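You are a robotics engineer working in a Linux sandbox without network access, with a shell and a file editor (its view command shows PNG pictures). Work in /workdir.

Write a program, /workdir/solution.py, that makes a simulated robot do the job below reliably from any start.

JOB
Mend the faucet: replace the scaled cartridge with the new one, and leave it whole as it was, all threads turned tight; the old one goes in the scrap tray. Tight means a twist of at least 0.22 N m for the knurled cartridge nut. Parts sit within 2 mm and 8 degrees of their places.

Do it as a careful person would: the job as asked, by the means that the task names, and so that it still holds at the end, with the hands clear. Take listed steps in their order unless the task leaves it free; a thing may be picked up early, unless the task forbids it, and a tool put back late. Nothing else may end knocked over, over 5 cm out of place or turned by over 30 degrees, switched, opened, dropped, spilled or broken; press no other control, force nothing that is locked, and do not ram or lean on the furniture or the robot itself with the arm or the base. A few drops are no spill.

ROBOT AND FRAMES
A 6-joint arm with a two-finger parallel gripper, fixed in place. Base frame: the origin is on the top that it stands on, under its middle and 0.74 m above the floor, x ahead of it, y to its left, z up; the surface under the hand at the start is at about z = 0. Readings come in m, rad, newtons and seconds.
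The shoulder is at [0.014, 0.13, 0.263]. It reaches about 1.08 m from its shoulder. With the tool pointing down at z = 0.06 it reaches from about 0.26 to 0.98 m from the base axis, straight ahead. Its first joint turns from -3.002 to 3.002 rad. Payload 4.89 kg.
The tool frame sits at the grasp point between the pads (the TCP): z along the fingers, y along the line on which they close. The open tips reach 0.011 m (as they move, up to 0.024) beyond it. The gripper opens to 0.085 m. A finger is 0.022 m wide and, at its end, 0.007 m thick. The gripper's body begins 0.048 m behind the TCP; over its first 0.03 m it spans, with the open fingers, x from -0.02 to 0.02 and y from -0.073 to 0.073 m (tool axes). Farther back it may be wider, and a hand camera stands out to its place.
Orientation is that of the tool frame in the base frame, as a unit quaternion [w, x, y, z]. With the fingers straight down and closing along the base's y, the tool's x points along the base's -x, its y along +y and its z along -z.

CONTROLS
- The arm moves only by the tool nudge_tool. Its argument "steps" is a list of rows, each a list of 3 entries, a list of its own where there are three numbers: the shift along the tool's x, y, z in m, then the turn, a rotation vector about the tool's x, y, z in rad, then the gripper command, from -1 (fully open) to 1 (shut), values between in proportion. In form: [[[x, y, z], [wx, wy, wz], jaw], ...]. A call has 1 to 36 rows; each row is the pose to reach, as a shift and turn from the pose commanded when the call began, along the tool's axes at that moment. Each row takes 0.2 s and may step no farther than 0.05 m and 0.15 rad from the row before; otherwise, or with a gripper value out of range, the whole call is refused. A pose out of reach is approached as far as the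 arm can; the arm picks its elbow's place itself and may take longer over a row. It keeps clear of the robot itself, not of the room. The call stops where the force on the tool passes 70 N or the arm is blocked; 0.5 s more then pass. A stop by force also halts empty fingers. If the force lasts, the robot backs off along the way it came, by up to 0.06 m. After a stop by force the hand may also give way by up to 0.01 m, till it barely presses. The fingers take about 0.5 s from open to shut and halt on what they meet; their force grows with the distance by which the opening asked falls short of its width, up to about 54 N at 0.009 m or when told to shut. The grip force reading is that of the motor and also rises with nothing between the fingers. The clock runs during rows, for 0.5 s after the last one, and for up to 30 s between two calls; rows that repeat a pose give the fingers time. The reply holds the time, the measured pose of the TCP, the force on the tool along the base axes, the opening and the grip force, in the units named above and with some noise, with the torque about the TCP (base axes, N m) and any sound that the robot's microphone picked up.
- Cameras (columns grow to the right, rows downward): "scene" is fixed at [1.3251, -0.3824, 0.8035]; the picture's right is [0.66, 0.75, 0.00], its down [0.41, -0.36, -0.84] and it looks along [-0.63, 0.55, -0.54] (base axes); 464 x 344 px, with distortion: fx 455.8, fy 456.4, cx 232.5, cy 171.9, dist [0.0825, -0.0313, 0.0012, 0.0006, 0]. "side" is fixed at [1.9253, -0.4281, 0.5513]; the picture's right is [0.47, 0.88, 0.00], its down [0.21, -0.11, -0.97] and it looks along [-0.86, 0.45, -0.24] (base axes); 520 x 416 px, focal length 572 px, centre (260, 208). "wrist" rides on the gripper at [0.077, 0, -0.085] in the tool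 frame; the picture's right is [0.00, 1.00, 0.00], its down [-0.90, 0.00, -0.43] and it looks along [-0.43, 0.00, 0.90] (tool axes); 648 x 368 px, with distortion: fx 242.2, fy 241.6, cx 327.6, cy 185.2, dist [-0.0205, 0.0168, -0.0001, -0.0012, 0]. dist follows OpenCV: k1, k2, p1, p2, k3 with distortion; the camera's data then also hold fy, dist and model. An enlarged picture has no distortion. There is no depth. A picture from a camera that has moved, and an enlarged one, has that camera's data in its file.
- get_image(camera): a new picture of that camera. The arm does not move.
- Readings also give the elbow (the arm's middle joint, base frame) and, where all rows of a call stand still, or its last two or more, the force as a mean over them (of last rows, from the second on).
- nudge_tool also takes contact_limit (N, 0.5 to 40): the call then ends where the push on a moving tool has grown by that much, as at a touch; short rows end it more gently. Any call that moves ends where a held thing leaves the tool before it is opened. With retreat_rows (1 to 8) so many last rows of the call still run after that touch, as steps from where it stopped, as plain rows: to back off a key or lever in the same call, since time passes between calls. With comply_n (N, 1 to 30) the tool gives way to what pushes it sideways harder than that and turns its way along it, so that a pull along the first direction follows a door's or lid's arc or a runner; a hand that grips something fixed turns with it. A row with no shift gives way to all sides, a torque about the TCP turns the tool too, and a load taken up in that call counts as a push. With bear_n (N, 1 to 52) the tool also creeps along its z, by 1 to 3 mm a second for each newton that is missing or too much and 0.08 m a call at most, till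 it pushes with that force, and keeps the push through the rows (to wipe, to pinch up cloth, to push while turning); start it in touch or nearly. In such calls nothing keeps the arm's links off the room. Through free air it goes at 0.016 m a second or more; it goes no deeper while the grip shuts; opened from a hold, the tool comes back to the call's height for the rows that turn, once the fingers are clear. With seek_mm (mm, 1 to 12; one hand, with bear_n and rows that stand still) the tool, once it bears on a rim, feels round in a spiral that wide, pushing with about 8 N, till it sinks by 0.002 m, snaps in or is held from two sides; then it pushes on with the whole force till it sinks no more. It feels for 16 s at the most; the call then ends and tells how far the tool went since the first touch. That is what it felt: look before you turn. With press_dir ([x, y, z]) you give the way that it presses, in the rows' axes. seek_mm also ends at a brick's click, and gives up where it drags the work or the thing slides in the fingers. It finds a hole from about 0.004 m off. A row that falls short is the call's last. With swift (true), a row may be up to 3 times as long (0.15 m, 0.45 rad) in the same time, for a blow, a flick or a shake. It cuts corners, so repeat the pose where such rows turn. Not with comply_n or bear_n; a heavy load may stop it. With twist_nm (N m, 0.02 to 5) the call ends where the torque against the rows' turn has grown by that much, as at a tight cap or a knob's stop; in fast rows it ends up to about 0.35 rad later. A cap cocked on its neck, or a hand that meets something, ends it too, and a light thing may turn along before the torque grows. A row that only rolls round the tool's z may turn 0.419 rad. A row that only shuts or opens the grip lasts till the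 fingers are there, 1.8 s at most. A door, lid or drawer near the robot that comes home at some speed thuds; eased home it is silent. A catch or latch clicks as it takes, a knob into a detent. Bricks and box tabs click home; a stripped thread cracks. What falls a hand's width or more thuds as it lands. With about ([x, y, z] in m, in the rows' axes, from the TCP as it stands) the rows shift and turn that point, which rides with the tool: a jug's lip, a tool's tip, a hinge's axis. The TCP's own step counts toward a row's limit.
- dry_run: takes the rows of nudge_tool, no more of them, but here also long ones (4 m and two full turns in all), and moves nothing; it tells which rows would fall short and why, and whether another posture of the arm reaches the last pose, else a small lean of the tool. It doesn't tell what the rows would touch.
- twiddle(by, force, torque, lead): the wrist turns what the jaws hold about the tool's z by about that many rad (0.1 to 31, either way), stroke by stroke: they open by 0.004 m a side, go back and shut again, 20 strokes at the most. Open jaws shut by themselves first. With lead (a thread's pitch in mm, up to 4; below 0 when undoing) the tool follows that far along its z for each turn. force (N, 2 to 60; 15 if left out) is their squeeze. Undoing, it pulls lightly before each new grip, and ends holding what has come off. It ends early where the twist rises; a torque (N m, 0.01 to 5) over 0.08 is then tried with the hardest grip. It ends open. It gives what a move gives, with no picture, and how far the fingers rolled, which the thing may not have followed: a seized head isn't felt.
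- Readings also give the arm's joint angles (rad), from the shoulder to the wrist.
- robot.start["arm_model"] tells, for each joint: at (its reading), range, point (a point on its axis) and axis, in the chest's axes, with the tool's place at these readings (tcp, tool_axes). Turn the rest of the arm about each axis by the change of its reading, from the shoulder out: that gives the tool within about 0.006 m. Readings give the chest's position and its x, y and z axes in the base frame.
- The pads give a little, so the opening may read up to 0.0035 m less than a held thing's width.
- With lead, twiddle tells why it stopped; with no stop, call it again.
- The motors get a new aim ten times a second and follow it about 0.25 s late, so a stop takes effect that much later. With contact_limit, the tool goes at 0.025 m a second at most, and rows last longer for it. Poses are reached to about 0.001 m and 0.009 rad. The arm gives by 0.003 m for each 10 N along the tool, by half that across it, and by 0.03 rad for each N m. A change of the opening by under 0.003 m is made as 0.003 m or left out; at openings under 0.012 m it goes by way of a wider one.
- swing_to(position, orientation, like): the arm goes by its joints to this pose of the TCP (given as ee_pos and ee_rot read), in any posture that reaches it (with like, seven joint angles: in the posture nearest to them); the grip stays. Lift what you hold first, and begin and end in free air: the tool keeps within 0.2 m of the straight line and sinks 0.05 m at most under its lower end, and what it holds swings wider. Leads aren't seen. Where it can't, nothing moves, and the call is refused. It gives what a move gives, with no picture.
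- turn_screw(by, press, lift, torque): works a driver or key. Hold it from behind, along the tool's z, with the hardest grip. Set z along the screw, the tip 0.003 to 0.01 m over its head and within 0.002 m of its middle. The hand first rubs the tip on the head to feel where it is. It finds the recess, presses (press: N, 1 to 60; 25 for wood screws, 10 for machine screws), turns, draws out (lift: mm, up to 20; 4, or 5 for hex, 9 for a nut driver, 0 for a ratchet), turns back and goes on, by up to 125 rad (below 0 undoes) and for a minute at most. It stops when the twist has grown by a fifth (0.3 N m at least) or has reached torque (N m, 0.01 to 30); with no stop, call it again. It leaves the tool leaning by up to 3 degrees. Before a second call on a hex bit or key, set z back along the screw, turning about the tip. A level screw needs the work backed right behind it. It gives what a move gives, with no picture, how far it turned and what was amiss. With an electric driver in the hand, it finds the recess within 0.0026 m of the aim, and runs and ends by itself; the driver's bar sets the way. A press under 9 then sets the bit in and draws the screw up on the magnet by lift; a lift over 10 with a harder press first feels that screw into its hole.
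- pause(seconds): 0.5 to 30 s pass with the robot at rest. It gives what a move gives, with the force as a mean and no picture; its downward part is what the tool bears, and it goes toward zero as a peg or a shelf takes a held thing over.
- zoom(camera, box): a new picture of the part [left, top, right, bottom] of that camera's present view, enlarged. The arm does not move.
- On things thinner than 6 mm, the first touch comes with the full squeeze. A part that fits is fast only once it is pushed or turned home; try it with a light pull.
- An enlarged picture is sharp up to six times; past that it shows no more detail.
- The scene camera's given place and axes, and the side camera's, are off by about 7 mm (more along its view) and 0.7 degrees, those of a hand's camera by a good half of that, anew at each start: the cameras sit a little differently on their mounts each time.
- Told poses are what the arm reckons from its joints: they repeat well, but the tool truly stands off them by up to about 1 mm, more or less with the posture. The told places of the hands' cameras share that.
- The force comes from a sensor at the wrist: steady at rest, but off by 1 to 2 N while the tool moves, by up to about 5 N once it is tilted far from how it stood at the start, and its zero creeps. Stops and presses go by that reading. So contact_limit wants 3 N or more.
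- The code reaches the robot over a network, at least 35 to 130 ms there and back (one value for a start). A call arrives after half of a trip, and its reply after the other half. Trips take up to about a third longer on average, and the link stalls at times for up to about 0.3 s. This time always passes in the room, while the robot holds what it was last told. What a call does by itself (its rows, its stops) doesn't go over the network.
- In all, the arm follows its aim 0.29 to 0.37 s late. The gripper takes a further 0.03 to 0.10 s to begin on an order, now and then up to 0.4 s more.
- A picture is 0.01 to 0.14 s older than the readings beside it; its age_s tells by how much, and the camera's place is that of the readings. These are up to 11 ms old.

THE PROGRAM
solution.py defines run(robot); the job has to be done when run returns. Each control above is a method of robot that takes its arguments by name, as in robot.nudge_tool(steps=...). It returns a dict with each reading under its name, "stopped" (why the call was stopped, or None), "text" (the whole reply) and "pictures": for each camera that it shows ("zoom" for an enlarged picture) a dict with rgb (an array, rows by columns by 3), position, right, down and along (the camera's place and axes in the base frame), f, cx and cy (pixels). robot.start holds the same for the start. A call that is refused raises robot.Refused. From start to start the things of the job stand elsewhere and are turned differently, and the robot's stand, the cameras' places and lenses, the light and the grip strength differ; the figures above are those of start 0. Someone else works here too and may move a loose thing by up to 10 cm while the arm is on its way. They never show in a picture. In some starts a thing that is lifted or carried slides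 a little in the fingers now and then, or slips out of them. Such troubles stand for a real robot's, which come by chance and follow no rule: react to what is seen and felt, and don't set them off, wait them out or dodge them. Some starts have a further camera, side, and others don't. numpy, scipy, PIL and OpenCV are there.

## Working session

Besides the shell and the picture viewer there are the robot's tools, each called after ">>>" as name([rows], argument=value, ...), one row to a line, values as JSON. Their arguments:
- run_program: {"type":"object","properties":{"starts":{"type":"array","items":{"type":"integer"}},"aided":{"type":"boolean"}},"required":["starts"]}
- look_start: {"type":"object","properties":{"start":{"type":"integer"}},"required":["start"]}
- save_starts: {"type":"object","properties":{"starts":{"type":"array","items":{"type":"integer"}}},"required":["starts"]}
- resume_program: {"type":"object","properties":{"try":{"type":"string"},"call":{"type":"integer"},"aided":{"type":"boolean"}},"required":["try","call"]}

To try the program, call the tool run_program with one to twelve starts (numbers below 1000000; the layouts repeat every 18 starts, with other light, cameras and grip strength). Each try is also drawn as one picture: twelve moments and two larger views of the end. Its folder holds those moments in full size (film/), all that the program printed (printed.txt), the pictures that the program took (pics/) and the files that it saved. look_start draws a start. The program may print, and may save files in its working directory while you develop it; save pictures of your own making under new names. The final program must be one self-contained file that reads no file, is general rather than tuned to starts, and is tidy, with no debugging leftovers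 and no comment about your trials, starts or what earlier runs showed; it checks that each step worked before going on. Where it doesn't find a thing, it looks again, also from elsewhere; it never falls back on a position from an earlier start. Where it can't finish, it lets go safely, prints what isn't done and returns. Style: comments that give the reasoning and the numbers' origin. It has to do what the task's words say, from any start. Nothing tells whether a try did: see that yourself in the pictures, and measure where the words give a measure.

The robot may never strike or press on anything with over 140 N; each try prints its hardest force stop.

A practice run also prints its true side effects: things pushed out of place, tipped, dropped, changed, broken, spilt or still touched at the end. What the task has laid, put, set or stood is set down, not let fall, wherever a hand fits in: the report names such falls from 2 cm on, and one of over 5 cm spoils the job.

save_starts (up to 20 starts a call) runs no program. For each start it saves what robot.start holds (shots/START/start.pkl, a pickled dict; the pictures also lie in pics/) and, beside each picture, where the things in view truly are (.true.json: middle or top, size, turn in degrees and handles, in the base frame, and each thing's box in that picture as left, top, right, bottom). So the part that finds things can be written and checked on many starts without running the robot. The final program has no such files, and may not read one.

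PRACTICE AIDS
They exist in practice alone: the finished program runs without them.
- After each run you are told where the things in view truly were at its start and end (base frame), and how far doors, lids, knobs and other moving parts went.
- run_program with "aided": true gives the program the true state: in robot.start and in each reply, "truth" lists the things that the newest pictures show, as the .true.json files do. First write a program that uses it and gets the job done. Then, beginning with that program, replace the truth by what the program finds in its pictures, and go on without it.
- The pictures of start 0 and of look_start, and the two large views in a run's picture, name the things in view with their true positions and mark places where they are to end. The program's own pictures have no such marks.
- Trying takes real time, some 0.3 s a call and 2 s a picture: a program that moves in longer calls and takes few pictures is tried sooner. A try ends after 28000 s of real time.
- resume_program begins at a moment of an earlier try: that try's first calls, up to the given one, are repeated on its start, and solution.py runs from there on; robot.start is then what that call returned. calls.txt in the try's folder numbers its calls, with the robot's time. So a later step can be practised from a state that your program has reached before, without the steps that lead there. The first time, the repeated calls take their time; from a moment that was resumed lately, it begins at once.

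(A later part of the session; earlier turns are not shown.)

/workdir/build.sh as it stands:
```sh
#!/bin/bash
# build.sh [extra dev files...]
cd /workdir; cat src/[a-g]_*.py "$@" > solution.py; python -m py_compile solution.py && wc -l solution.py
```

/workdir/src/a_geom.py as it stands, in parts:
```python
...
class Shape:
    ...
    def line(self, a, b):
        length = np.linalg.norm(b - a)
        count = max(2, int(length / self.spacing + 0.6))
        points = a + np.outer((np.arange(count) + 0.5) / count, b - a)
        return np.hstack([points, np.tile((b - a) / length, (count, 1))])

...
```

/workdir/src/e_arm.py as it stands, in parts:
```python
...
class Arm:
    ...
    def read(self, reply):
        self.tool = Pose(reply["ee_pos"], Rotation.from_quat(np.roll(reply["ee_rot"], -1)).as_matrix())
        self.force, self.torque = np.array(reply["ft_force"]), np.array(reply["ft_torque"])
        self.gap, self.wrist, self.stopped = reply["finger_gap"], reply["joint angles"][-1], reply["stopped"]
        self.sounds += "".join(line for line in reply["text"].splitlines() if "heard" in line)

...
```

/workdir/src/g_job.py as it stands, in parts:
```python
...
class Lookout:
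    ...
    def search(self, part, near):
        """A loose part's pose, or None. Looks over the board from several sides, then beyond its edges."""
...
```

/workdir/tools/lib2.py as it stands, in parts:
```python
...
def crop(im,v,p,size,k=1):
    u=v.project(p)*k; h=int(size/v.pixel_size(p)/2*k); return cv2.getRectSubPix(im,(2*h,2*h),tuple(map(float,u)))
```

View /workdir/runs/036_start202/film.png

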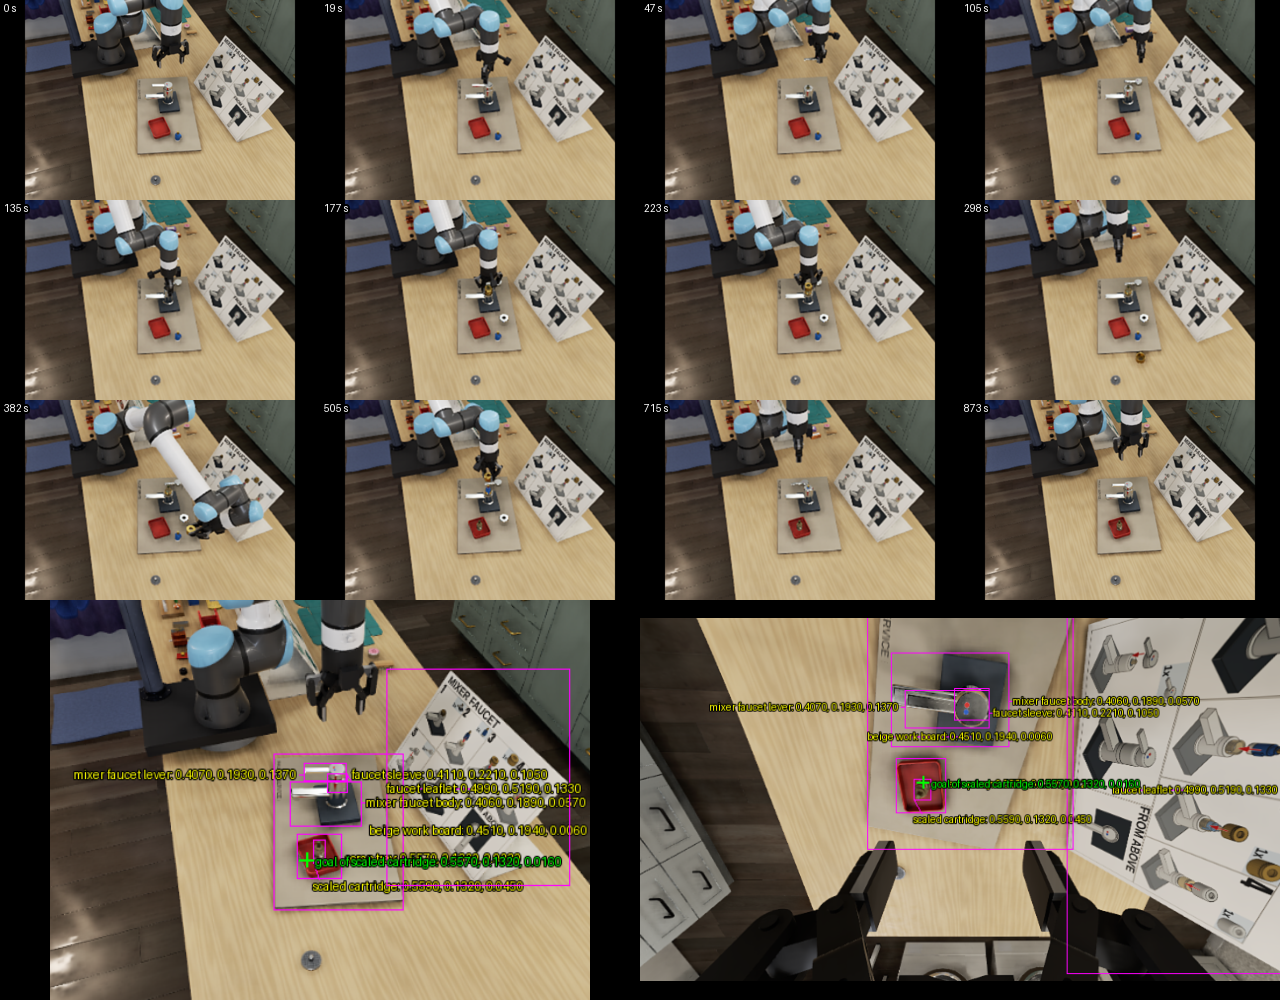

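View /workdir/runs/036_start210/film.png

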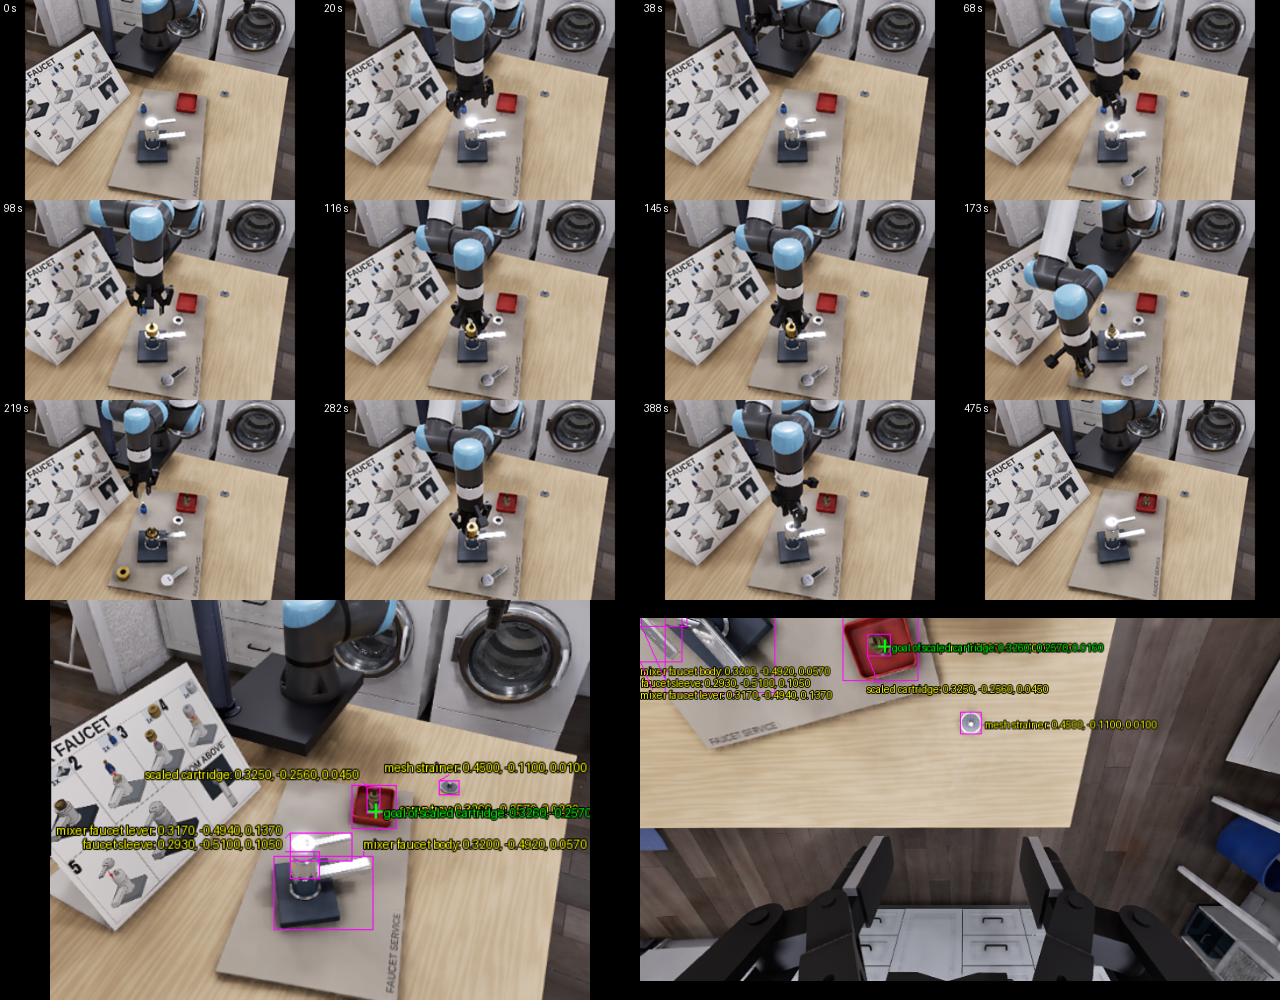

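```bash
cd /workdir; ls runs/036_start210 runs/036_start210/film; ls runs/036_start210/pics | head; head -5 runs/036_start210/calls.txt; grep -c twiddle runs/036_*/calls.txt; grep -B1 twiddle runs/036_*/calls.txt | grep -v '^--' | cut -c1-80
```

```text
runs/036_start210:
calls.txt
film
film.png
pics
printed.txt
solution.py

runs/036_start210/film:
00_0s.png
01_20s.png
02_38s.png
03_68s.png
04_98s.png
05_116s.png
06_145s.png
07_173s.png
08_219s.png
09_282s.png
10_388s.png
11_475s.png
000_scene.json
000_scene.png
000_side.json
000_side.png
000_wrist.json
000_wrist.png
001_scene.json
001_scene.png
007_wrist.json
007_wrist.png
1 0.1 s get_image
2 0.3 s dry_run
3 0.4 s dry_run
4 8.2 s nudge_tool
5 9.1 s nudge_tool
runs/036_start200/calls.txt:1
runs/036_start201/calls.txt:1
runs/036_start202/calls.txt:1
runs/036_start203/calls.txt:1
runs/036_start204/calls.txt:1
runs/036_start205/calls.txt:1
runs/036_start206/calls.txt:1
runs/036_start207/calls.txt:1
runs/036_start208/calls.txt:1
runs/036_start209/calls.txt:1
runs/036_start210/calls.txt:1
runs/036_start211/calls.txt:1
runs/036_start200/calls.txt-184 280.0 s nudge_tool
runs/036_start200/calls.txt:185 343.9 s twiddle
runs/036_start201/calls.txt-183 279.2 s nudge_tool
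runs/036_start201/calls.txt:184 340.5 s twiddle
runs/036_start202/calls.txt-315 528.9 s nudge_tool
runs/036_start202/calls.txt:316 593.1 s twiddle
runs/036_start203/calls.txt-192 291.4 s nudge_tool
runs/036_start203/calls.txt:193 354.7 s twiddle
runs/036_start204/calls.txt-185 278.3 s nudge_tool
runs/036_start204/calls.txt:186 342.2 s twiddle
runs/036_start205/calls.txt-183 276.4 s nudge_tool
runs/036_start205/calls.txt:184 340.5 s twiddle
runs/036_start206/calls.txt-185 281.4 s nudge_tool
runs/036_start206/calls.txt:186 343.6 s twiddle
runs/036_start207/calls.txt-184 273.1 s nudge_tool
runs/036_start207/calls.txt:185 335.7 s twiddle
runs/036_start208/calls.txt-186 298.9 s nudge_tool
runs/036_start208/calls.txt:187 362.5 s twiddle
runs/036_start209/calls.txt-183 280.6 s nudge_tool
runs/036_start209/calls.txt:184 343.4 s twiddle
runs/036_start210/calls.txt-185 286.7 s nudge_tool
runs/036_start210/calls.txt:186 349.1 s twiddle
runs/036_start211/calls.txt-183 287.2 s nudge_tool
runs/036_start211/calls.txt:184 351.2 s twiddle
```

```bash
cd /workdir; python - <<'EOF'
import glob,re,pickle
import numpy as np
out=[]
for f in sorted(glob.glob('runs/0[23]*/log.txt')):
    L=open(f).read().split('\n'); a=b=None
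    for l in L:
        m=re.search(r'ONFAUCET (cartridge nut|scaled cartridge) .*? az=(-?[\d.]+)',l)
        if m:
            if m[1]=='cartridge nut' and a is None: a=float(m[2])
            if m[1]=='scaled cartridge' and b is None and a is not None: b=float(m[2])
    if a is not None and b is not None: out.append((round((b-a+180)%360-180,1),f.split('/')[1]))
out.sort(); print(len(out), out[:4], out[-10:])
EOF
grep -n -A14 "== take_off cartridge nut" runs/032_start110/log.txt | cut -c1-150; sed -n 60,90p runs/036_start210/calls.txt | tr '\n' ';'
```

```text
79 [(-2.5, '027_start65'), (-2.0, '030_start92'), (-1.1, '031_start97'), (-1.0, '030_start82')] [(0.5, '029_start88'), (0.5, '031_start108'), (0.5, '031_start98'), (0.6, '027_start54'), (0.6, '027_start62'), (0.6, '030_start90'), (0.7, '030_start89'), (0.7, '031_start106'), (0.8, '027_start64'), (0.9, '029_start81')]
74:[92] == take_off cartridge nut
75-[94]     p=(363.1 152.0 199.7) az=25 ln=0 q7=2.77 F=(1.2 -0.8 0.3) T=(0.09 0.17 -0.02) gap=53.1
76-[99]     p=(362.9 152.2 117.8) az=25 ln=0 q7=2.77 F=(1.2 0.8 0.3) T=(-0.14 0.16 0.00) gap=53.1
77-[100]     p=(363.0 151.9 117.9) az=25 ln=0 q7=2.76 F=(-0.1 2.1 0.9) T=(-0.45 -0.16 0.07) gap=38.7
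78-[101]     p=(363.0 151.9 117.9) az=25 ln=0 q7=2.76 F=(1.0 0.8 0.6) T=(-0.13 0.15 -0.01) gap=53.1
79-[102]     p=(363.0 151.9 117.8) az=17 ln=0 q7=2.90 F=(0.5 0.0 0.3) T=(-0.03 0.06 -0.01) gap=53.1
80-[103]     p=(363.0 152.0 117.9) az=17 ln=0 q7=2.90 F=(-0.3 0.6 0.9) T=(-0.13 -0.12 0.11) gap=39.9
81-[105]     p=(363.0 152.0 117.9) az=17 ln=0 q7=2.90 F=(1.9 -0.1 -4.3) T=(0.13 0.20 -0.06) gap=39.9
82-[109]     p=(363.3 152.1 118.9) az=-10 ln=0 q7=-2.90 F=(1.2 0.9 -2.2) T=(-0.14 0.15 -0.03) gap=39.6
83-[110]     p=(363.3 152.1 118.9) az=-11 ln=0 q7=-2.90 F=(2.0 0.6 -8.1) T=(0.01 -0.07 0.02) gap=39.6
84-[110]     p=(363.3 152.1 118.9) az=-11 ln=0 q7=-2.90 F=(-0.9 -0.2 0.0) T=(-0.05 0.02 -0.05) gap=39.6
85-[112]     p=(363.2 152.1 118.8) az=-11 ln=0 q7=-2.90 F=(1.2 -0.3 -0.2) T=(0.02 0.17 -0.01) gap=52.8
86-[116]     p=(363.3 151.9 118.5) az=17 ln=0 q7=2.90 F=(0.3 0.8 0.5) T=(-0.13 0.02 -0.01) gap=52.8
87-[118]     p=(363.1 152.0 118.7) az=17 ln=0 q7=2.90 F=(-0.6 0.3 1.4) T=(-0.02 -0.02 -0.04) gap=39.9
88-[119]     p=(363.1 152.0 118.7) az=17 ln=0 q7=2.90 F=(1.6 0.8 0.1) T=(-0.08 0.08 0.02) gap=39.9
60 75.0 s nudge_tool;61 76.8 s nudge_tool;62 78.2 s nudge_tool;63 78.8 s dry_run;64 78.9 s dry_run;65 81.5 s nudge_tool;66 89.2 s nudge_tool;67 91.5 s nudge_tool;68 92.6 s nudge_tool;69 93.7 s nudge_tool;70 93.8 s zoom;71 93.9 s dry_run;72 94.0 s dry_run;73 97.8 s nudge_tool;74 97.9 s zoom;75 98.1 s dry_run;76 99.3 s nudge_tool;77 104.2 s nudge_tool;78 105.9 s nudge_tool;79 107.4 s nudge_tool;80 108.3 s nudge_tool;81 110.0 s nudge_tool;82 110.9 s nudge_tool;83 114.6 s nudge_tool;84 115.5 s nudge_tool;85 116.4 s nudge_tool;86 117.5 s nudge_tool;87 121.2 s nudge_tool;88 122.9 s nudge_tool;89 124.7 s nudge_tool;90 128.4 s nudge_tool;
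```

```bash
cd /workdir; cat > src/x3.py <<'EOF'

def run(robot):
    def yaw(tag):
        r2 = robot.get_image(camera='wrist'); t2 = r2.get('truth') or []; t2 = t2['things'] if isinstance(t2, dict) else t2
        d = {x['name']: x for x in list(t2)}
        print(tag, [d[n]['yaw'] for n in ('knurled cartridge nut', 'mixer faucet body') if n in d], r2['ft_force'], r2['ft_torque'], r2['grip_force'])
    def rows(rs, z=0, **k):
        return robot.nudge_tool(steps=[[[0, 0, z], [0, 0, a], 1] for a in rs], **k)
    yaw('start')
    rows([0], -.001); yaw('lifted')
    rows([-.39 * k for k in range(1, 4)]); yaw('fast')
    rows([-.39 * k for k in range(1, 6)]); yaw('more')
EOF
./build.sh src/x3.py
```

```text
1662 solution.py
```

>>> resume_program(try="036_start210", call=81, aided=true)

```text
start 210: the program crashed; ended at 110 s after 1 calls; force stops 0; side effects: mixer nut is still touched; picture: runs/037_start210/film.png
truly, at the start (base frame, m): mixer faucet body middle [0.322, -0.496, 0.057], turned 116.0 degrees; new cartridge middle [0.188, -0.375, 0.041], turned -43.0 degrees; faucet sleeve middle [0.293, -0.511, 0.105], turned 116.0 degrees; mixer faucet lever middle [0.318, -0.498, 0.137], turned 116.0 degrees; mixer scrap top [0.326, -0.256, 0.016], turned 104.0 degrees; mesh strainer middle [0.45, -0.11, 0.01], turned 81.0 degrees; scrap tray middle [0.326, -0.256, 0.023], turned 104.0 degrees
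truly, at the end (base frame, m): mixer faucet body middle [0.322, -0.496, 0.057], turned 116.0 degrees; new cartridge middle [0.188, -0.375, 0.041], turned -43.0 degrees; knurled cartridge nut middle [0.293, -0.511, 0.104], turned 116.0 degrees; faucet sleeve middle [0.337, -0.38, 0.029], turned 150.0 degrees; mixer faucet lever middle [0.408, -0.59, 0.025], turned 150.0 degrees; scaled cartridge middle [0.292, -0.509, 0.107], turned 116.0 degrees; mixer scrap top [0.326, -0.256, 0.016], turned 104.0 degrees; beige work board middle [0.307, -0.431, 0.006], turned 104.0 degrees; scrap tray middle [0.326, -0.256, 0.023], turned 104.0 degrees; faucet leaflet middle [-0.043, -0.483, 0.133], turned 85.0 degrees; mesh strainer middle [0.45, -0.11, 0.01], turned 81.0 degrees
Traceback (most recent call last):
  File "solution.py", line 1659, in run
    yaw('start')
    ~~~^^^^^^^^^
  File "solution.py", line 1656, in yaw
    print(tag, [d[n]['yaw'] for n in ('knurled cartridge nut', 'mixer faucet body') if n in d], r2['ft_force'], r2['ft_torque'], r2['grip_force'])
                                                                                                ~~^^^^^^^^^^^^
KeyError: 'ft_force'
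```

```bash
cd /workdir; ./build.sh; cmp solution.py old/solution_final1.py && echo restored
```

```text
1650 solution.py
restored
```

```bash
cd /workdir; sed -i "s/, r2\['ft_force'\], r2\['ft_torque'\], r2\['grip_force'\])/)/" src/x3.py; ./build.sh src/x3.py
```

```text
1662 solution.py
```

>>> resume_program(try="036_start210", call=81, aided=true)

```text
start 210: the program ran to its end; ended at 114 s after 7 calls; force stops 0; side effects: mixer nut is still touched; picture: runs/038_start210/film.png
truly, at the start (base frame, m): mixer faucet body middle [0.322, -0.496, 0.057], turned 116.0 degrees; new cartridge middle [0.188, -0.375, 0.041], turned -43.0 degrees; faucet sleeve middle [0.293, -0.511, 0.105], turned 116.0 degrees; mixer faucet lever middle [0.318, -0.498, 0.137], turned 116.0 degrees; mixer scrap top [0.326, -0.256, 0.016], turned 104.0 degrees; mesh strainer middle [0.45, -0.11, 0.01], turned 81.0 degrees; scrap tray middle [0.326, -0.256, 0.023], turned 104.0 degrees
truly, at the end (base frame, m): mixer faucet body middle [0.322, -0.496, 0.057], turned 116.0 degrees; new cartridge middle [0.188, -0.375, 0.041], turned -43.0 degrees; knurled cartridge nut middle [0.293, -0.511, 0.105], turned -65.0 degrees; faucet sleeve middle [0.337, -0.38, 0.029], turned 150.0 degrees; mixer faucet lever middle [0.408, -0.59, 0.025], turned 150.0 degrees; scaled cartridge middle [0.292, -0.509, 0.107], turned 116.0 degrees; mixer scrap top [0.326, -0.256, 0.016], turned 104.0 degrees; beige work board middle [0.307, -0.431, 0.006], turned 104.0 degrees; scrap tray middle [0.326, -0.256, 0.023], turned 104.0 degrees; faucet leaflet middle [-0.043, -0.483, 0.133], turned 85.0 degrees; mesh strainer middle [0.45, -0.11, 0.01], turned 81.0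 degrees
start [116.0, 116.0]
lifted [116.0, 116.0]
fast [-177.0, 116.0]
more [-65.0, 116.0]
```

```bash
cd /workdir; cat > src/x4.py <<'EOF'

def run(robot):
    def yaw(tag):
        r2 = robot.get_image(camera='wrist'); t2 = r2.get('truth') or []; t2 = t2['things'] if isinstance(t2, dict) else t2
        d = {x['name']: x for x in list(t2)}
        print(tag, [d[n]['yaw'] for n in ('knurled cartridge nut', 'mixer faucet body') if n in d])
    def rows(rs, z=0, **k):
        r = robot.nudge_tool(steps=[[[0, 0, z], [0, 0, a], 1] for a in rs], **k); print(r['ft_force'], r['ft_torque']); return r
    yaw('start')
    rows([0], .003); yaw('pressed')
    rows([-.39 * k for k in range(1, 4)]); yaw('fast')
    rows([0], -.004); 
    rows([-.39 * k for k in range(1, 6)]); yaw('more')
EOF
./build.sh src/x4.py
```

```text
1663 solution.py
```

>>> resume_program(try="036_start210", call=81, aided=true)

```text
start 210: the program ran to its end; ended at 115 s after 8 calls; force stops 0; side effects: mixer nut is still touched; picture: runs/039_start210/film.png
truly, at the start (base frame, m): mixer faucet body middle [0.322, -0.496, 0.057], turned 116.0 degrees; new cartridge middle [0.188, -0.375, 0.041], turned -43.0 degrees; faucet sleeve middle [0.293, -0.511, 0.105], turned 116.0 degrees; mixer faucet lever middle [0.318, -0.498, 0.137], turned 116.0 degrees; mixer scrap top [0.326, -0.256, 0.016], turned 104.0 degrees; mesh strainer middle [0.45, -0.11, 0.01], turned 81.0 degrees; scrap tray middle [0.326, -0.256, 0.023], turned 104.0 degrees
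truly, at the end (base frame, m): mixer faucet body middle [0.322, -0.496, 0.057], turned 116.0 degrees; new cartridge middle [0.188, -0.375, 0.041], turned -43.0 degrees; knurled cartridge nut middle [0.293, -0.511, 0.105], turned -65.0 degrees; faucet sleeve middle [0.337, -0.38, 0.029], turned 150.0 degrees; mixer faucet lever middle [0.408, -0.59, 0.025], turned 150.0 degrees; scaled cartridge middle [0.292, -0.509, 0.107], turned 116.0 degrees; mixer scrap top [0.326, -0.256, 0.016], turned 104.0 degrees; beige work board middle [0.307, -0.431, 0.006], turned 104.0 degrees; scrap tray middle [0.326, -0.256, 0.023], turned 104.0 degrees; faucet leaflet middle [-0.043, -0.483, 0.133], turned 85.0 degrees; mesh strainer middle [0.45, -0.11, 0.01], turned 81.0 degrees
start [116.0, 116.0]
[-1.1, 2.3, 7.3] [0.05, -0.03, 0.06]
pressed [116.0, 116.0]
[2.1, 4.9, 10.2] [0.01, -0.02, -0.04]
fast [-177.0, 116.0]
[2.7, 1.8, -0.3] [-0.11, -0.01, -0.02]
[2.7, 1.5, 0.7] [-0.1, 0.03, -0.04]
more [-65.0, 116.0]
```

```bash
cd /workdir; ./build.sh; cmp solution.py old/solution_final1.py && echo restored
```

```text
1650 solution.py
restored
```

```bash
cd /workdir; python - <<'EOF'
from PIL import Image, ImageDraw
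import glob
fs=sorted(glob.glob('runs/036_start210/film/*.png'))
ims=[Image.open(f).convert('RGB') for f in fs]; print(ims[0].size)
W,H=ims[0].size
box=(int(W*.36),int(H*.56),int(W*.66),int(H*.88))
M=Image.new('RGB',(4*320,3*260))
for i,(f,im) in enumerate(zip(fs,ims)):
    c=im.crop(box).resize((320,260),Image.LANCZOS); d=ImageDraw.Draw(c); d.text((3,3),f.split('/')[-1],fill='red')
    d.line((0,205,320,205),fill='lime'); M.paste(c,(i%4*320,i//4*260))
M.save('view/turn210.png')
EOF
awk '$1>=95 && $1<=200' runs/036_start210/calls.txt | awk '{printf "%s:%s:%s ", $1,$2,substr($4,1,2)}'
```

```text
(640, 400)
95:137.5:nu 96:139.2:nu 97:143.8:nu 98:144.7:nu 99:145.6:nu 100:146.7:nu 101:150.4:nu 102:152.1:nu 103:153.9:nu 104:158.4:nu 105:159.3:nu 106:161.4:nu 107:162.1:dr 108:162.1:dr 109:164.8:nu 110:172.5:nu 111:174.9:nu 112:176.0:nu 113:177.0:nu 114:177.1:zo 115:177.2:dr 116:177.3:dr 117:180.2:nu 118:180.2:zo 119:180.4:dr 120:181.7:nu 121:185.2:nu 122:186.4:nu 123:188.1:nu 124:188.2:dr 125:188.2:dr 126:195.9:nu 127:196.0:ge 128:196.2:dr 129:196.2:dr 130:198.5:nu 131:203.8:nu 132:206.0:nu 133:207.1:nu 134:208.2:nu 135:208.3:zo 136:208.4:dr 137:208.5:dr 138:213.5:nu 139:217.8:nu 140:217.9:zo 141:218.0:dr 142:219.3:nu 143:222.6:nu 144:223.9:nu 145:223.9:dr 146:224.0:dr 147:228.5:nu 148:228.5:zo 149:228.7:zo 150:229.0:dr 151:231.1:nu 152:233.9:nu 153:235.8:nu 154:237.3:nu 155:237.3:dr 156:237.4:dr 157:238.9:nu 158:238.9:zo 159:239.1:dr 160:239.1:dr 161:241.8:nu 162:248.3:nu 163:248.4:zo 164:248.5:dr 165:249.8:nu 166:253.1:nu 167:254.8:nu 168:254.8:dr 169:254.9:dr 170:260.0:nu 171:260.0:zo 172:260.2:zo 173:260.6:dr 174:262.6:nu 175:267.6:nu 176:268.7:nu 177:268.7:dr 178:270.0:nu 179:271.1:nu 180:272.8:nu 181:273.7:nu 182:281.6:nu 183:282.9:nu 184:284.4:nu 185:286.7:nu 186:349.1:tw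 187:350.8:nu 188:352.0:nu 189:353.1:nu 190:353.1:dr 191:353.2:dr 192:354.7:nu 193:354.7:zo 194:354.9:dr 195:354.9:dr 196:357.6:nu 197:363.9:nu 198:364.0:zo 199:364.1:dr 200:365.4:nu 
```

View /workdir/view/turn210.png

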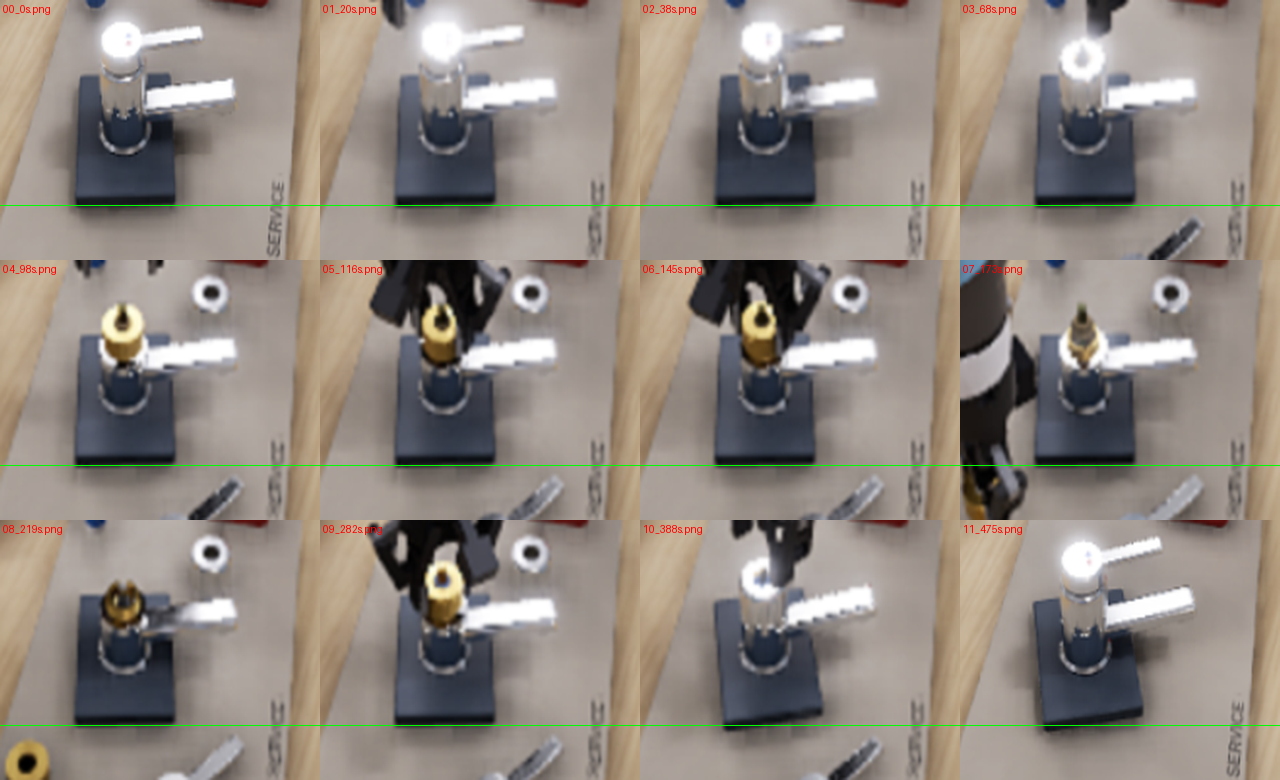

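```bash
cd /workdir; cat > src/x3.py <<'EOF'

def run(robot):
    def yaw(tag):
        r2 = robot.get_image(camera='wrist'); t2 = r2.get('truth') or []; t2 = t2['things'] if isinstance(t2, dict) else t2
        d = {x['name']: x for x in list(t2)}
        print(tag, [d[n]['yaw'] for n in ('knurled cartridge nut', 'mixer faucet body') if n in d])
    def rows(rs, jaw=1, **k):
        r = robot.nudge_tool(steps=[[[0, 0, 0], [0, 0, a], jaw] for a in rs], **k); print(' ', r['ft_force'], r['ft_torque'], r['joint angles'][-1], r['stopped']); return r
    print(robot.start['text'][-300:])
    yaw('after twiddle')
    rows([0]); yaw('gripped')
    rows([.025 * k for k in range(1, 7)], twist_nm=.6); yaw('nipped')
    rows([0], -.25); yaw('open')
EOF
./build.sh src/x3.py
```

```text
1663 solution.py
```

>>> resume_program(try="036_start210", call=186, aided=true)

```text
start 210: the program ran to its end; ended at 353 s after 7 calls; force stops 0; side effects: none; picture: runs/040_start210/film.png
truly, at the start (base frame, m): mixer faucet body middle [0.322, -0.496, 0.057], turned 116.0 degrees; new cartridge middle [0.188, -0.375, 0.041], turned -43.0 degrees; faucet sleeve middle [0.293, -0.511, 0.105], turned 116.0 degrees; mixer faucet lever middle [0.318, -0.498, 0.137], turned 116.0 degrees; mixer scrap top [0.326, -0.256, 0.016], turned 104.0 degrees; mesh strainer middle [0.45, -0.11, 0.01], turned 81.0 degrees; scrap tray middle [0.326, -0.256, 0.023], turned 104.0 degrees
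truly, at the end (base frame, m): mixer faucet body middle [0.32, -0.492, 0.057], turned 124.0 degrees; new cartridge middle [0.292, -0.509, 0.107], turned 123.0 degrees; knurled cartridge nut middle [0.293, -0.51, 0.104], turned -125.0 degrees; faucet sleeve middle [0.337, -0.38, 0.029], turned 150.0 degrees; mixer faucet lever middle [0.408, -0.59, 0.025], turned 150.0 degrees; scaled cartridge middle [0.325, -0.256, 0.045], turned 105.0 degrees; mixer scrap top [0.326, -0.256, 0.016], turned 104.0 degrees; beige work board middle [0.307, -0.431, 0.006], turned 104.0 degrees; scrap tray middle [0.326, -0.256, 0.023], turned 104.0 degrees; faucet leaflet middle [-0.043, -0.483, 0.133], turned 85.0 degrees; mesh strainer middle [0.45, -0.11, 0.01], turned 81.0 degrees
orce: 0.1
joint angles: [-1.382, 0.442, 0.0, 1.958, 2.393, 1.573, -0.274]
elbow: [0.1008, -0.177, 0.6469]
chest position: [-0.0, -0.0, 0.263]
chest axes: [[1.0, 0.0, 0.0], [0.0, 1.0, 0.0], [0.0, 0.0, 1.0]]
fingers rolled: 12.881
strokes: 7
stopped: the twist at the wrist rose to the torque asked for
after twiddle [-125.0, 123.0]
  [1.5, 2.7, 3.1] [0.1, -0.45, -0.06] -0.272 None
gripped [-125.0, 123.0]
  [-0.8, -1.7, -0.1] [0.31, -0.06, -0.76] -0.251 stopped in row 3: the torque grew by the amount asked; the commanded pose is now the measured one
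nipped [-125.0, 123.0]
  [-0.4, 0.1, -0.4] [-0.03, -0.04, 0.02] -0.265 None
open [-125.0, 124.0]
```

```bash
cd /workdir; ./build.sh; cmp solution.py old/solution_final1.py && echo restored
```

```text
1650 solution.py
restored
```

>>> run_program(starts=[212,213,214,215,216,217,218,219,220,221,222,223])

```text
start 212: the program ran to its end; ended at 494 s after 277 calls; force stops 0; side effects: none; picture: runs/041_start212/film.png
truly, at the start (base frame, m): mixer faucet body middle [0.261, -0.457, 0.057], turned -99.0 degrees; new cartridge middle [0.378, -0.489, 0.041], turned 89.0 degrees; faucet sleeve middle [0.293, -0.462, 0.105], turned -99.0 degrees; mixer faucet lever middle [0.265, -0.458, 0.137], turned -99.0 degrees; mixer scrap top [0.304, -0.707, 0.016], turned 173.0 degrees; nail brush middle [0.61, 0.105, 0.011], turned 170.0 degrees; balm tin middle [0.605, 0.185, 0.01], turned 90.0 degrees; salts carton middle [0.495, 0.105, 0.01], turned -175.0 degrees; lavender soap middle [0.49, 0.185, 0.011], turned 175.0 degrees; teal gift box inner wall middle [0.56, 0.279, 0.002], turned to -0.0 degrees (shut 90.0, open 0.0); teal gift box wall top middle [0.56, 0.307, 0.002], turned to -0.0 degrees (shut 90.0, open 0.0); teal gift box right front ear middle [0.667, 0.336, 0.002], turned to -0.0 degrees (shut 90.0, open 0.0); teal gift box front wall middle [0.56, 0.336, 0.002], turned to -0.0 degrees (shut 90.0, open 0.0); gift box leaflet middle [0.301, 0.25, 0.133], turned 90.0 degrees; teal gift box left front ear middle [0.453, 0.336, 0.002], turned to -0.0 degrees (shut 90.0, open 0.0)
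truly, at the end (base frame, m): mixer faucet body middle [0.261, -0.457, 0.057], turned -98.0 degrees; new cartridge middle [0.293, -0.463, 0.107], turned -98.0 degrees; faucet sleeve middle [0.294, -0.462, 0.105], turned -98.0 degrees; mixer faucet lever middle [0.265, -0.458, 0.137], turned -98.0 degrees; scaled cartridge middle [0.304, -0.709, 0.045], turned -96.0 degrees; mixer scrap top [0.304, -0.707, 0.016], turned 173.0 degrees; nail brush middle [0.61, 0.105, 0.011], turned 170.0 degrees; balm tin middle [0.605, 0.185, 0.01], turned 90.0 degrees; salts carton middle [0.495, 0.105, 0.01], turned -175.0 degrees; lavender soap middle [0.49, 0.185, 0.011], turned 175.0 degrees; teal gift box inner wall middle [0.56, 0.279, 0.002], turned to -0.0 degrees (shut 90.0, open 0.0); teal gift box wall top middle [0.56, 0.307, 0.002], turned to -0.0 degrees (shut 90.0, open 0.0); teal gift box right front ear middle [0.667, 0.336, 0.002], turned to -0.0 degrees (shut 90.0, open 0.0); teal gift box front wall middle [0.56, 0.336, 0.002], turned to -0.0 degrees (shut 90.0, open 0.0); gift box leaflet middle [0.313, 0.295, 0.133], turned 91.0 degrees
truly, parts that move: teal gift box inner wall turns from 90 (shut) to 0 (open) degrees: -0 at the start, -0 to -0 on the way, -0 at the end; teal gift box wall top turns from 90 (shut) to 0 (open) degrees: -0 at the start, -0 to -0 on the way, -0 at the end; teal gift box right front ear turns from 90 (shut) to 0 (open) degrees: -0 at the start, -0 to -0 on the way, -0 at the end; teal gift box front wall turns from 90 (shut) to 0 (open) degrees: -0 at the start, -0 to -0 on the way, -0 at the end; teal gift box left front ear turns from 90 (shut) to 0 (open) degrees: -0 at the start, -0 to -0 on the way, -0 at the end
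The faucet is mended.

start 213: the program ran to its end; ended at 602 s after 346 calls; force stops 0; side effects: guest box leaflet was pushed out of place; picture: runs/041_start213/film.png
truly, at the start (base frame, m): mixer faucet body middle [0.192, -0.5, 0.057], turned -64.0 degrees; new cartridge middle [0.293, -0.65, 0.041], turned -152.0 degrees; faucet sleeve middle [0.221, -0.486, 0.105], turned -64.0 degrees; mixer faucet lever middle [0.196, -0.498, 0.137], turned -64.0 degrees; mixer scrap top [0.236, -0.753, 0.016], turned 44.0 degrees; nail brush middle [0.61, 0.105, 0.011], turned 170.0 degrees; salts carton middle [0.495, 0.105, 0.01], turned -175.0 degrees; balm tin middle [0.605, 0.185, 0.01], turned 90.0 degrees; lavender soap middle [0.49, 0.185, 0.011], turned 175.0 degrees; teal gift box inner wall middle [0.56, 0.279, 0.002], turned to -0.0 degrees (shut 90.0, open 0.0); teal gift box wall top middle [0.56, 0.307, 0.002], turned to -0.0 degrees (shut 90.0, open 0.0)
truly, at the end (base frame, m): mixer faucet body middle [0.192, -0.5, 0.057], turned -64.0 degrees; new cartridge middle [0.222, -0.488, 0.107], turned -64.0 degrees; faucet sleeve middle [0.222, -0.486, 0.105], turned -64.0 degrees; mixer faucet lever middle [0.196, -0.498, 0.137], turned -64.0 degrees; scaled cartridge middle [0.237, -0.757, 0.045], turned -75.0 degrees; mixer scrap top [0.236, -0.753, 0.016], turned 44.0 degrees; nail brush middle [0.61, 0.105, 0.011], turned 170.0 degrees; salts carton middle [0.495, 0.105, 0.01], turned -175.0 degrees; balm tin middle [0.605, 0.185, 0.01], turned 90.0 degrees; lavender soap middle [0.49, 0.185, 0.011], turned 175.0 degrees; teal gift box inner wall middle [0.56, 0.279, 0.002], turned to -0.0 degrees (shut 90.0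, open 0.0)
truly, parts that move: teal gift box inner wall turns from 90 (shut) to 0 (open) degrees: -0 at the start, -0 to -0 on the way, -0 at the end; teal gift box wall top turns from 90 (shut) to 0 (open) degrees: -0 at the start, -0 to -0 on the way, -0 at the end
Setback: the arm was stopped (stopped in row 5: the arm was blocked (upper arm on something outside); the commanded pose is now the measured one)
Setback: the lever has moved
Setback: the fingers didn't close on the lever
The faucet is mended.

start 214: the program ran to its end; ended at 439 s after 270 calls; force stops 0; side effects: none; picture: runs/041_start214/film.png
truly, at the start (base frame, m): mixer faucet body middle [0.324, 0.214, 0.057], turned 7.0 degrees; new cartridge middle [0.638, 0.286, 0.041], turned -94.0 degrees; faucet sleeve middle [0.321, 0.246, 0.105], turned 7.0 degrees; mixer faucet lever middle [0.324, 0.218, 0.137], turned 7.0 degrees; mixer scrap top [0.574, 0.192, 0.016], turned 178.0 degrees; beige work board middle [0.422, 0.203, 0.006], turned 1.0 degrees; scrap tray middle [0.574, 0.192, 0.023], turned 178.0 degrees; mesh strainer middle [0.74, 0.05, 0.01], turned -9.0 degrees
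truly, at the end (base frame, m): mixer faucet body middle [0.323, 0.216, 0.057], turned 9.0 degrees; new cartridge middle [0.319, 0.248, 0.107], turned 11.0 degrees; faucet sleeve middle [0.318, 0.248, 0.105], turned 6.0 degrees; mixer faucet lever middle [0.323, 0.22, 0.137], turned 10.0 degrees; scaled cartridge middle [0.575, 0.192, 0.045], turned 27.0 degrees; mixer scrap top [0.574, 0.192, 0.016], turned 178.0 degrees; beige work board middle [0.422, 0.203, 0.006], turned 1.0 degrees; scrap tray middle [0.574, 0.192, 0.023], turned 178.0 degrees
The faucet is mended.

start 215: the program ran to its end; ended at 554 s after 313 calls; force stops 0; side effects: none; picture: runs/041_start215/film.png
truly, at the start (base frame, m): mixer faucet body middle [0.346, 0.143, 0.057], turned -33.0 degrees; new cartridge middle [0.457, 0.394, 0.023], turned 176.0 degrees; faucet sleeve middle [0.364, 0.171, 0.105], turned -33.0 degrees; mixer faucet lever middle [0.349, 0.147, 0.137], turned -33.0 degrees; mixer scrap top [0.597, 0.222, 0.016], turned -92.0 degrees; faucet leaflet middle [0.343, 0.515, 0.133], turned -6.0 degrees
truly, at the end (base frame, m): mixer faucet body middle [0.346, 0.144, 0.057], turned -33.0 degrees; new cartridge middle [0.365, 0.171, 0.107], turned -33.0 degrees; faucet sleeve middle [0.364, 0.171, 0.105], turned -27.0 degrees; mixer faucet lever middle [0.348, 0.147, 0.137], turned -33.0 degrees; scaled cartridge middle [0.597, 0.222, 0.045], turned -33.0 degrees; mixer scrap top [0.597, 0.222, 0.016], turned -92.0 degrees; faucet leaflet middle [0.343, 0.515, 0.133], turned -6.0 degrees
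The faucet is mended.

start 216: the program ran to its end; ended at 452 s after 274 calls; force stops 0; side effects: none; picture: runs/041_start216/film.png
truly, at the start (base frame, m): mixer faucet body middle [0.517, 0.302, 0.057], turned -6.0 degrees; new cartridge middle [0.721, 0.411, 0.041], turned 87.0 degrees; faucet sleeve middle [0.521, 0.334, 0.105], turned -6.0 degrees; mixer faucet lever middle [0.518, 0.306, 0.137], turned -6.0 degrees; mixer scrap top [0.722, 0.253, 0.016], turned -60.0 degrees; faucet leaflet middle [0.528, 0.589, 0.133], turned -1.0 degrees
truly, at the end (base frame, m): mixer faucet body middle [0.517, 0.303, 0.057], turned -6.0 degrees; new cartridge middle [0.522, 0.335, 0.107], turned -6.0 degrees; faucet sleeve middle [0.52, 0.335, 0.105], turned -6.0 degrees; mixer faucet lever middle [0.518, 0.307, 0.137], turned -6.0 degrees; scaled cartridge middle [0.723, 0.252, 0.045], turned -30.0 degrees; mixer scrap top [0.722, 0.253, 0.016], turned -60.0 degrees; faucet leaflet middle [0.528, 0.589, 0.133], turned -1.0 degrees
The faucet is mended.

start 217: the program ran to its end; ended at 442 s after 281 calls; force stops 0; side effects: none; picture: runs/041_start217/film.png
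truly, at the start (base frame, m): mixer faucet body middle [0.467, 0.208, 0.057], turned -9.0 degrees; new cartridge middle [0.64, 0.343, 0.041], turned -143.0 degrees; faucet sleeve middle [0.472, 0.24, 0.105], turned -9.0 degrees; mixer faucet lever middle [0.468, 0.212, 0.137], turned -9.0 degrees; mixer scrap top [0.443, 0.376, 0.016], turned -61.0 degrees; scrap tray middle [0.443, 0.376, 0.023], turned -61.0 degrees; beige work board middle [0.464, 0.282, 0.006], turned 0.0 degrees; faucet leaflet middle [0.455, 0.582, 0.133], turned 0.0 degrees
truly, at the end (base frame, m): mixer faucet body middle [0.467, 0.209, 0.057], turned -9.0 degrees; new cartridge middle [0.474, 0.241, 0.107], turned -9.0 degrees; faucet sleeve middle [0.472, 0.241, 0.105], turned -9.0 degrees; mixer faucet lever middle [0.468, 0.213, 0.137], turned -8.0 degrees; scaled cartridge middle [0.444, 0.376, 0.045], turned 0.0 degrees; mixer scrap top [0.443, 0.376, 0.016], turned -61.0 degrees; scrap tray middle [0.443, 0.376, 0.023], turned -61.0 degrees; beige work board middle [0.464, 0.282, 0.006], turned 0.0 degrees; faucet leaflet middle [0.455, 0.582, 0.133], turned 0.0 degrees
The faucet is mended.

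start 218: the program ran to its end; ended at 488 s after 290 calls; force stops 0; side effects: none; picture: runs/041_start218/film.png
truly, at the start (base frame, m): mixer faucet body middle [0.378, 0.122, 0.057], turned 25.0 degrees; new cartridge middle [0.616, 0.183, 0.041], turned 104.0 degrees; faucet sleeve middle [0.364, 0.152, 0.105], turned 25.0 degrees; mixer faucet lever middle [0.376, 0.126, 0.137], turned 25.0 degrees; mixer scrap top [0.617, 0.054, 0.016], turned 115.0 degrees; scrap tray middle [0.617, 0.054, 0.023], turned 115.0 degrees; beige work board middle [0.457, 0.122, 0.006], turned -16.0 degrees; mesh strainer middle [0.79, 0.0, 0.01], turned -9.0 degrees
truly, at the end (base frame, m): mixer faucet body middle [0.377, 0.123, 0.057], turned 26.0 degrees; new cartridge middle [0.365, 0.153, 0.107], turned 26.0 degrees; faucet sleeve middle [0.363, 0.152, 0.105], turned -29.0 degrees; mixer faucet lever middle [0.375, 0.126, 0.137], turned 25.0 degrees; scaled cartridge middle [0.618, 0.056, 0.045], turned 24.0 degrees; mixer scrap top [0.617, 0.054, 0.016], turned 115.0 degrees; scrap tray middle [0.617, 0.054, 0.023], turned 115.0 degrees; beige work board middle [0.457, 0.122, 0.006], turned -16.0 degrees; mesh strainer middle [0.79, 0.0, 0.01], turned -9.0 degrees
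Setback: the sleeve isn't to be seen
The faucet is mended.

start 219: the program ran to its end; ended at 450 s after 274 calls; force stops 0; side effects: none; picture: runs/041_start219/film.png
truly, at the start (base frame, m): mixer faucet body middle [0.391, 0.299, 0.057], turned -55.0 degrees; new cartridge middle [0.645, 0.324, 0.041], turned 168.0 degrees; faucet sleeve middle [0.418, 0.318, 0.105], turned -55.0 degrees; mixer faucet lever middle [0.394, 0.302, 0.137], turned -55.0 degrees; mixer scrap top [0.6, 0.219, 0.016], turned -2.0 degrees; scrap tray middle [0.6, 0.219, 0.023], turned -2.0 degrees; beige work board middle [0.437, 0.285, 0.006], turned -2.0 degrees; mesh strainer middle [0.74, 0.1, 0.01], turned -9.0 degrees; faucet leaflet middle [0.386, 0.555, 0.133], turned -2.0 degrees
truly, at the end (base frame, m): mixer faucet body middle [0.391, 0.3, 0.057], turned -55.0 degrees; new cartridge middle [0.418, 0.317, 0.107], turned -55.0 degrees; faucet sleeve middle [0.418, 0.318, 0.105], turned -62.0 degrees; mixer faucet lever middle [0.394, 0.302, 0.137], turned -55.0 degrees; scaled cartridge middle [0.599, 0.217, 0.045], turned -63.0 degrees; mixer scrap top [0.6, 0.219, 0.016], turned -2.0 degrees; scrap tray middle [0.6, 0.219, 0.023], turned -2.0 degrees; beige work board middle [0.437, 0.285, 0.006], turned -2.0 degrees; mesh strainer middle [0.74, 0.1, 0.01], turned -9.0 degrees; faucet leaflet middle [0.386, 0.555, 0.133], turned -2.0 degrees
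The faucet is mended.

start 220: the program ran to its end; ended at 484 s after 283 calls; force stops 0; side effects: none; picture: runs/041_start220/film.png
truly, at the start (base frame, m): mixer faucet body middle [0.407, 0.187, 0.057], turned -9.0 degrees; new cartridge middle [0.635, 0.197, 0.041], turned 81.0 degrees; faucet sleeve middle [0.412, 0.22, 0.105], turned -9.0 degrees; mixer faucet lever middle [0.408, 0.192, 0.137], turned -9.0 degrees; mixer scrap top [0.557, 0.132, 0.016], turned 4.0 degrees
truly, at the end (base frame, m): mixer faucet body middle [0.407, 0.187, 0.057], turned -8.0 degrees; new cartridge middle [0.413, 0.219, 0.107], turned -9.0 degrees; faucet sleeve middle [0.411, 0.22, 0.105], turned -9.0 degrees; mixer faucet lever middle [0.407, 0.192, 0.137], turned -8.0 degrees; scaled cartridge middle [0.559, 0.131, 0.045], turned -27.0 degrees; mixer scrap top [0.557, 0.132, 0.016], turned 4.0 degrees
The faucet is mended.

start 221: the program ran to its end; ended at 460 s after 269 calls; force stops 0; side effects: none; picture: runs/041_start221/film.png
truly, at the start (base frame, m): mixer faucet body middle [0.397, 0.212, 0.057], turned -49.0 degrees; new cartridge middle [0.473, 0.383, 0.041], turned -6.0 degrees; faucet sleeve middle [0.422, 0.233, 0.105], turned -49.0 degrees; mixer faucet lever middle [0.4, 0.215, 0.137], turned -49.0 degrees; mixer scrap top [0.598, 0.286, 0.016], turned 3.0 degrees
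truly, at the end (base frame, m): mixer faucet body middle [0.397, 0.212, 0.057], turned -49.0 degrees; new cartridge middle [0.422, 0.232, 0.107], turned -49.0 degrees; faucet sleeve middle [0.422, 0.233, 0.105], turned -49.0 degrees; mixer faucet lever middle [0.4, 0.215, 0.137], turned -49.0 degrees; scaled cartridge middle [0.599, 0.284, 0.045], turned -57.0 degrees; mixer scrap top [0.598, 0.286, 0.016], turned 3.0 degrees
The faucet is mended.

start 222: the program ran to its end; ended at 465 s after 277 calls; force stops 0; side effects: none; picture: runs/041_start222/film.png
truly, at the start (base frame, m): mixer faucet body middle [0.382, 0.138, 0.057], turned -4.0 degrees; new cartridge middle [0.666, 0.202, 0.041], turned 71.0 degrees; faucet sleeve middle [0.385, 0.171, 0.105], turned -4.0 degrees; mixer faucet lever middle [0.382, 0.143, 0.137], turned -4.0 degrees; mixer scrap top [0.616, 0.068, 0.016], turned -8.0 degrees; beige work board middle [0.461, 0.15, 0.006], turned -8.0 degrees; faucet leaflet middle [0.471, 0.473, 0.133], turned 7.0 degrees; scrap tray middle [0.616, 0.068, 0.023], turned -8.0 degrees
truly, at the end (base frame, m): mixer faucet body middle [0.382, 0.139, 0.057], turned -4.0 degrees; new cartridge middle [0.386, 0.171, 0.107], turned -4.0 degrees; faucet sleeve middle [0.384, 0.171, 0.105], turned -7.0 degrees; mixer faucet lever middle [0.382, 0.143, 0.137], turned -4.0 degrees; scaled cartridge middle [0.619, 0.068, 0.045], turned -9.0 degrees; mixer scrap top [0.616, 0.068, 0.016], turned -8.0 degrees; beige work board middle [0.461, 0.15, 0.006], turned -8.0 degrees; faucet leaflet middle [0.471, 0.473, 0.133], turned 7.0 degrees; scrap tray middle [0.616, 0.068, 0.023], turned -8.0 degrees
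The faucet is mended.

start 223: the program ran to its end; ended at 478 s after 281 calls; force stops 0; side effects: none; picture: runs/041_start223/film.png
truly, at the start (base frame, m): mixer faucet body middle [0.466, 0.273, 0.057], turned 8.0 degrees; new cartridge middle [0.594, 0.375, 0.041], turned -91.0 degrees; faucet sleeve middle [0.462, 0.305, 0.105], turned 8.0 degrees; mixer faucet lever middle [0.466, 0.277, 0.137], turned 8.0 degrees; mixer scrap top [0.67, 0.228, 0.016], turned 2.0 degrees; scrap tray middle [0.67, 0.228, 0.023], turned 2.0 degrees; beige work board middle [0.504, 0.283, 0.006], turned 2.0 degrees
truly, at the end (base frame, m): mixer faucet body middle [0.466, 0.273, 0.057], turned 8.0 degrees; new cartridge middle [0.463, 0.305, 0.107], turned 8.0 degrees; faucet sleeve middle [0.462, 0.305, 0.105], turned 8.0 degrees; mixer faucet lever middle [0.466, 0.277, 0.137], turned 8.0 degrees; scaled cartridge middle [0.673, 0.228, 0.045], turned 3.0 degrees; mixer scrap top [0.67, 0.228, 0.016], turned 2.0 degrees; scrap tray middle [0.67, 0.228, 0.023], turned 2.0 degrees; beige work board middle [0.504, 0.283, 0.006], turned 2.0 degrees
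The faucet is mended.
```

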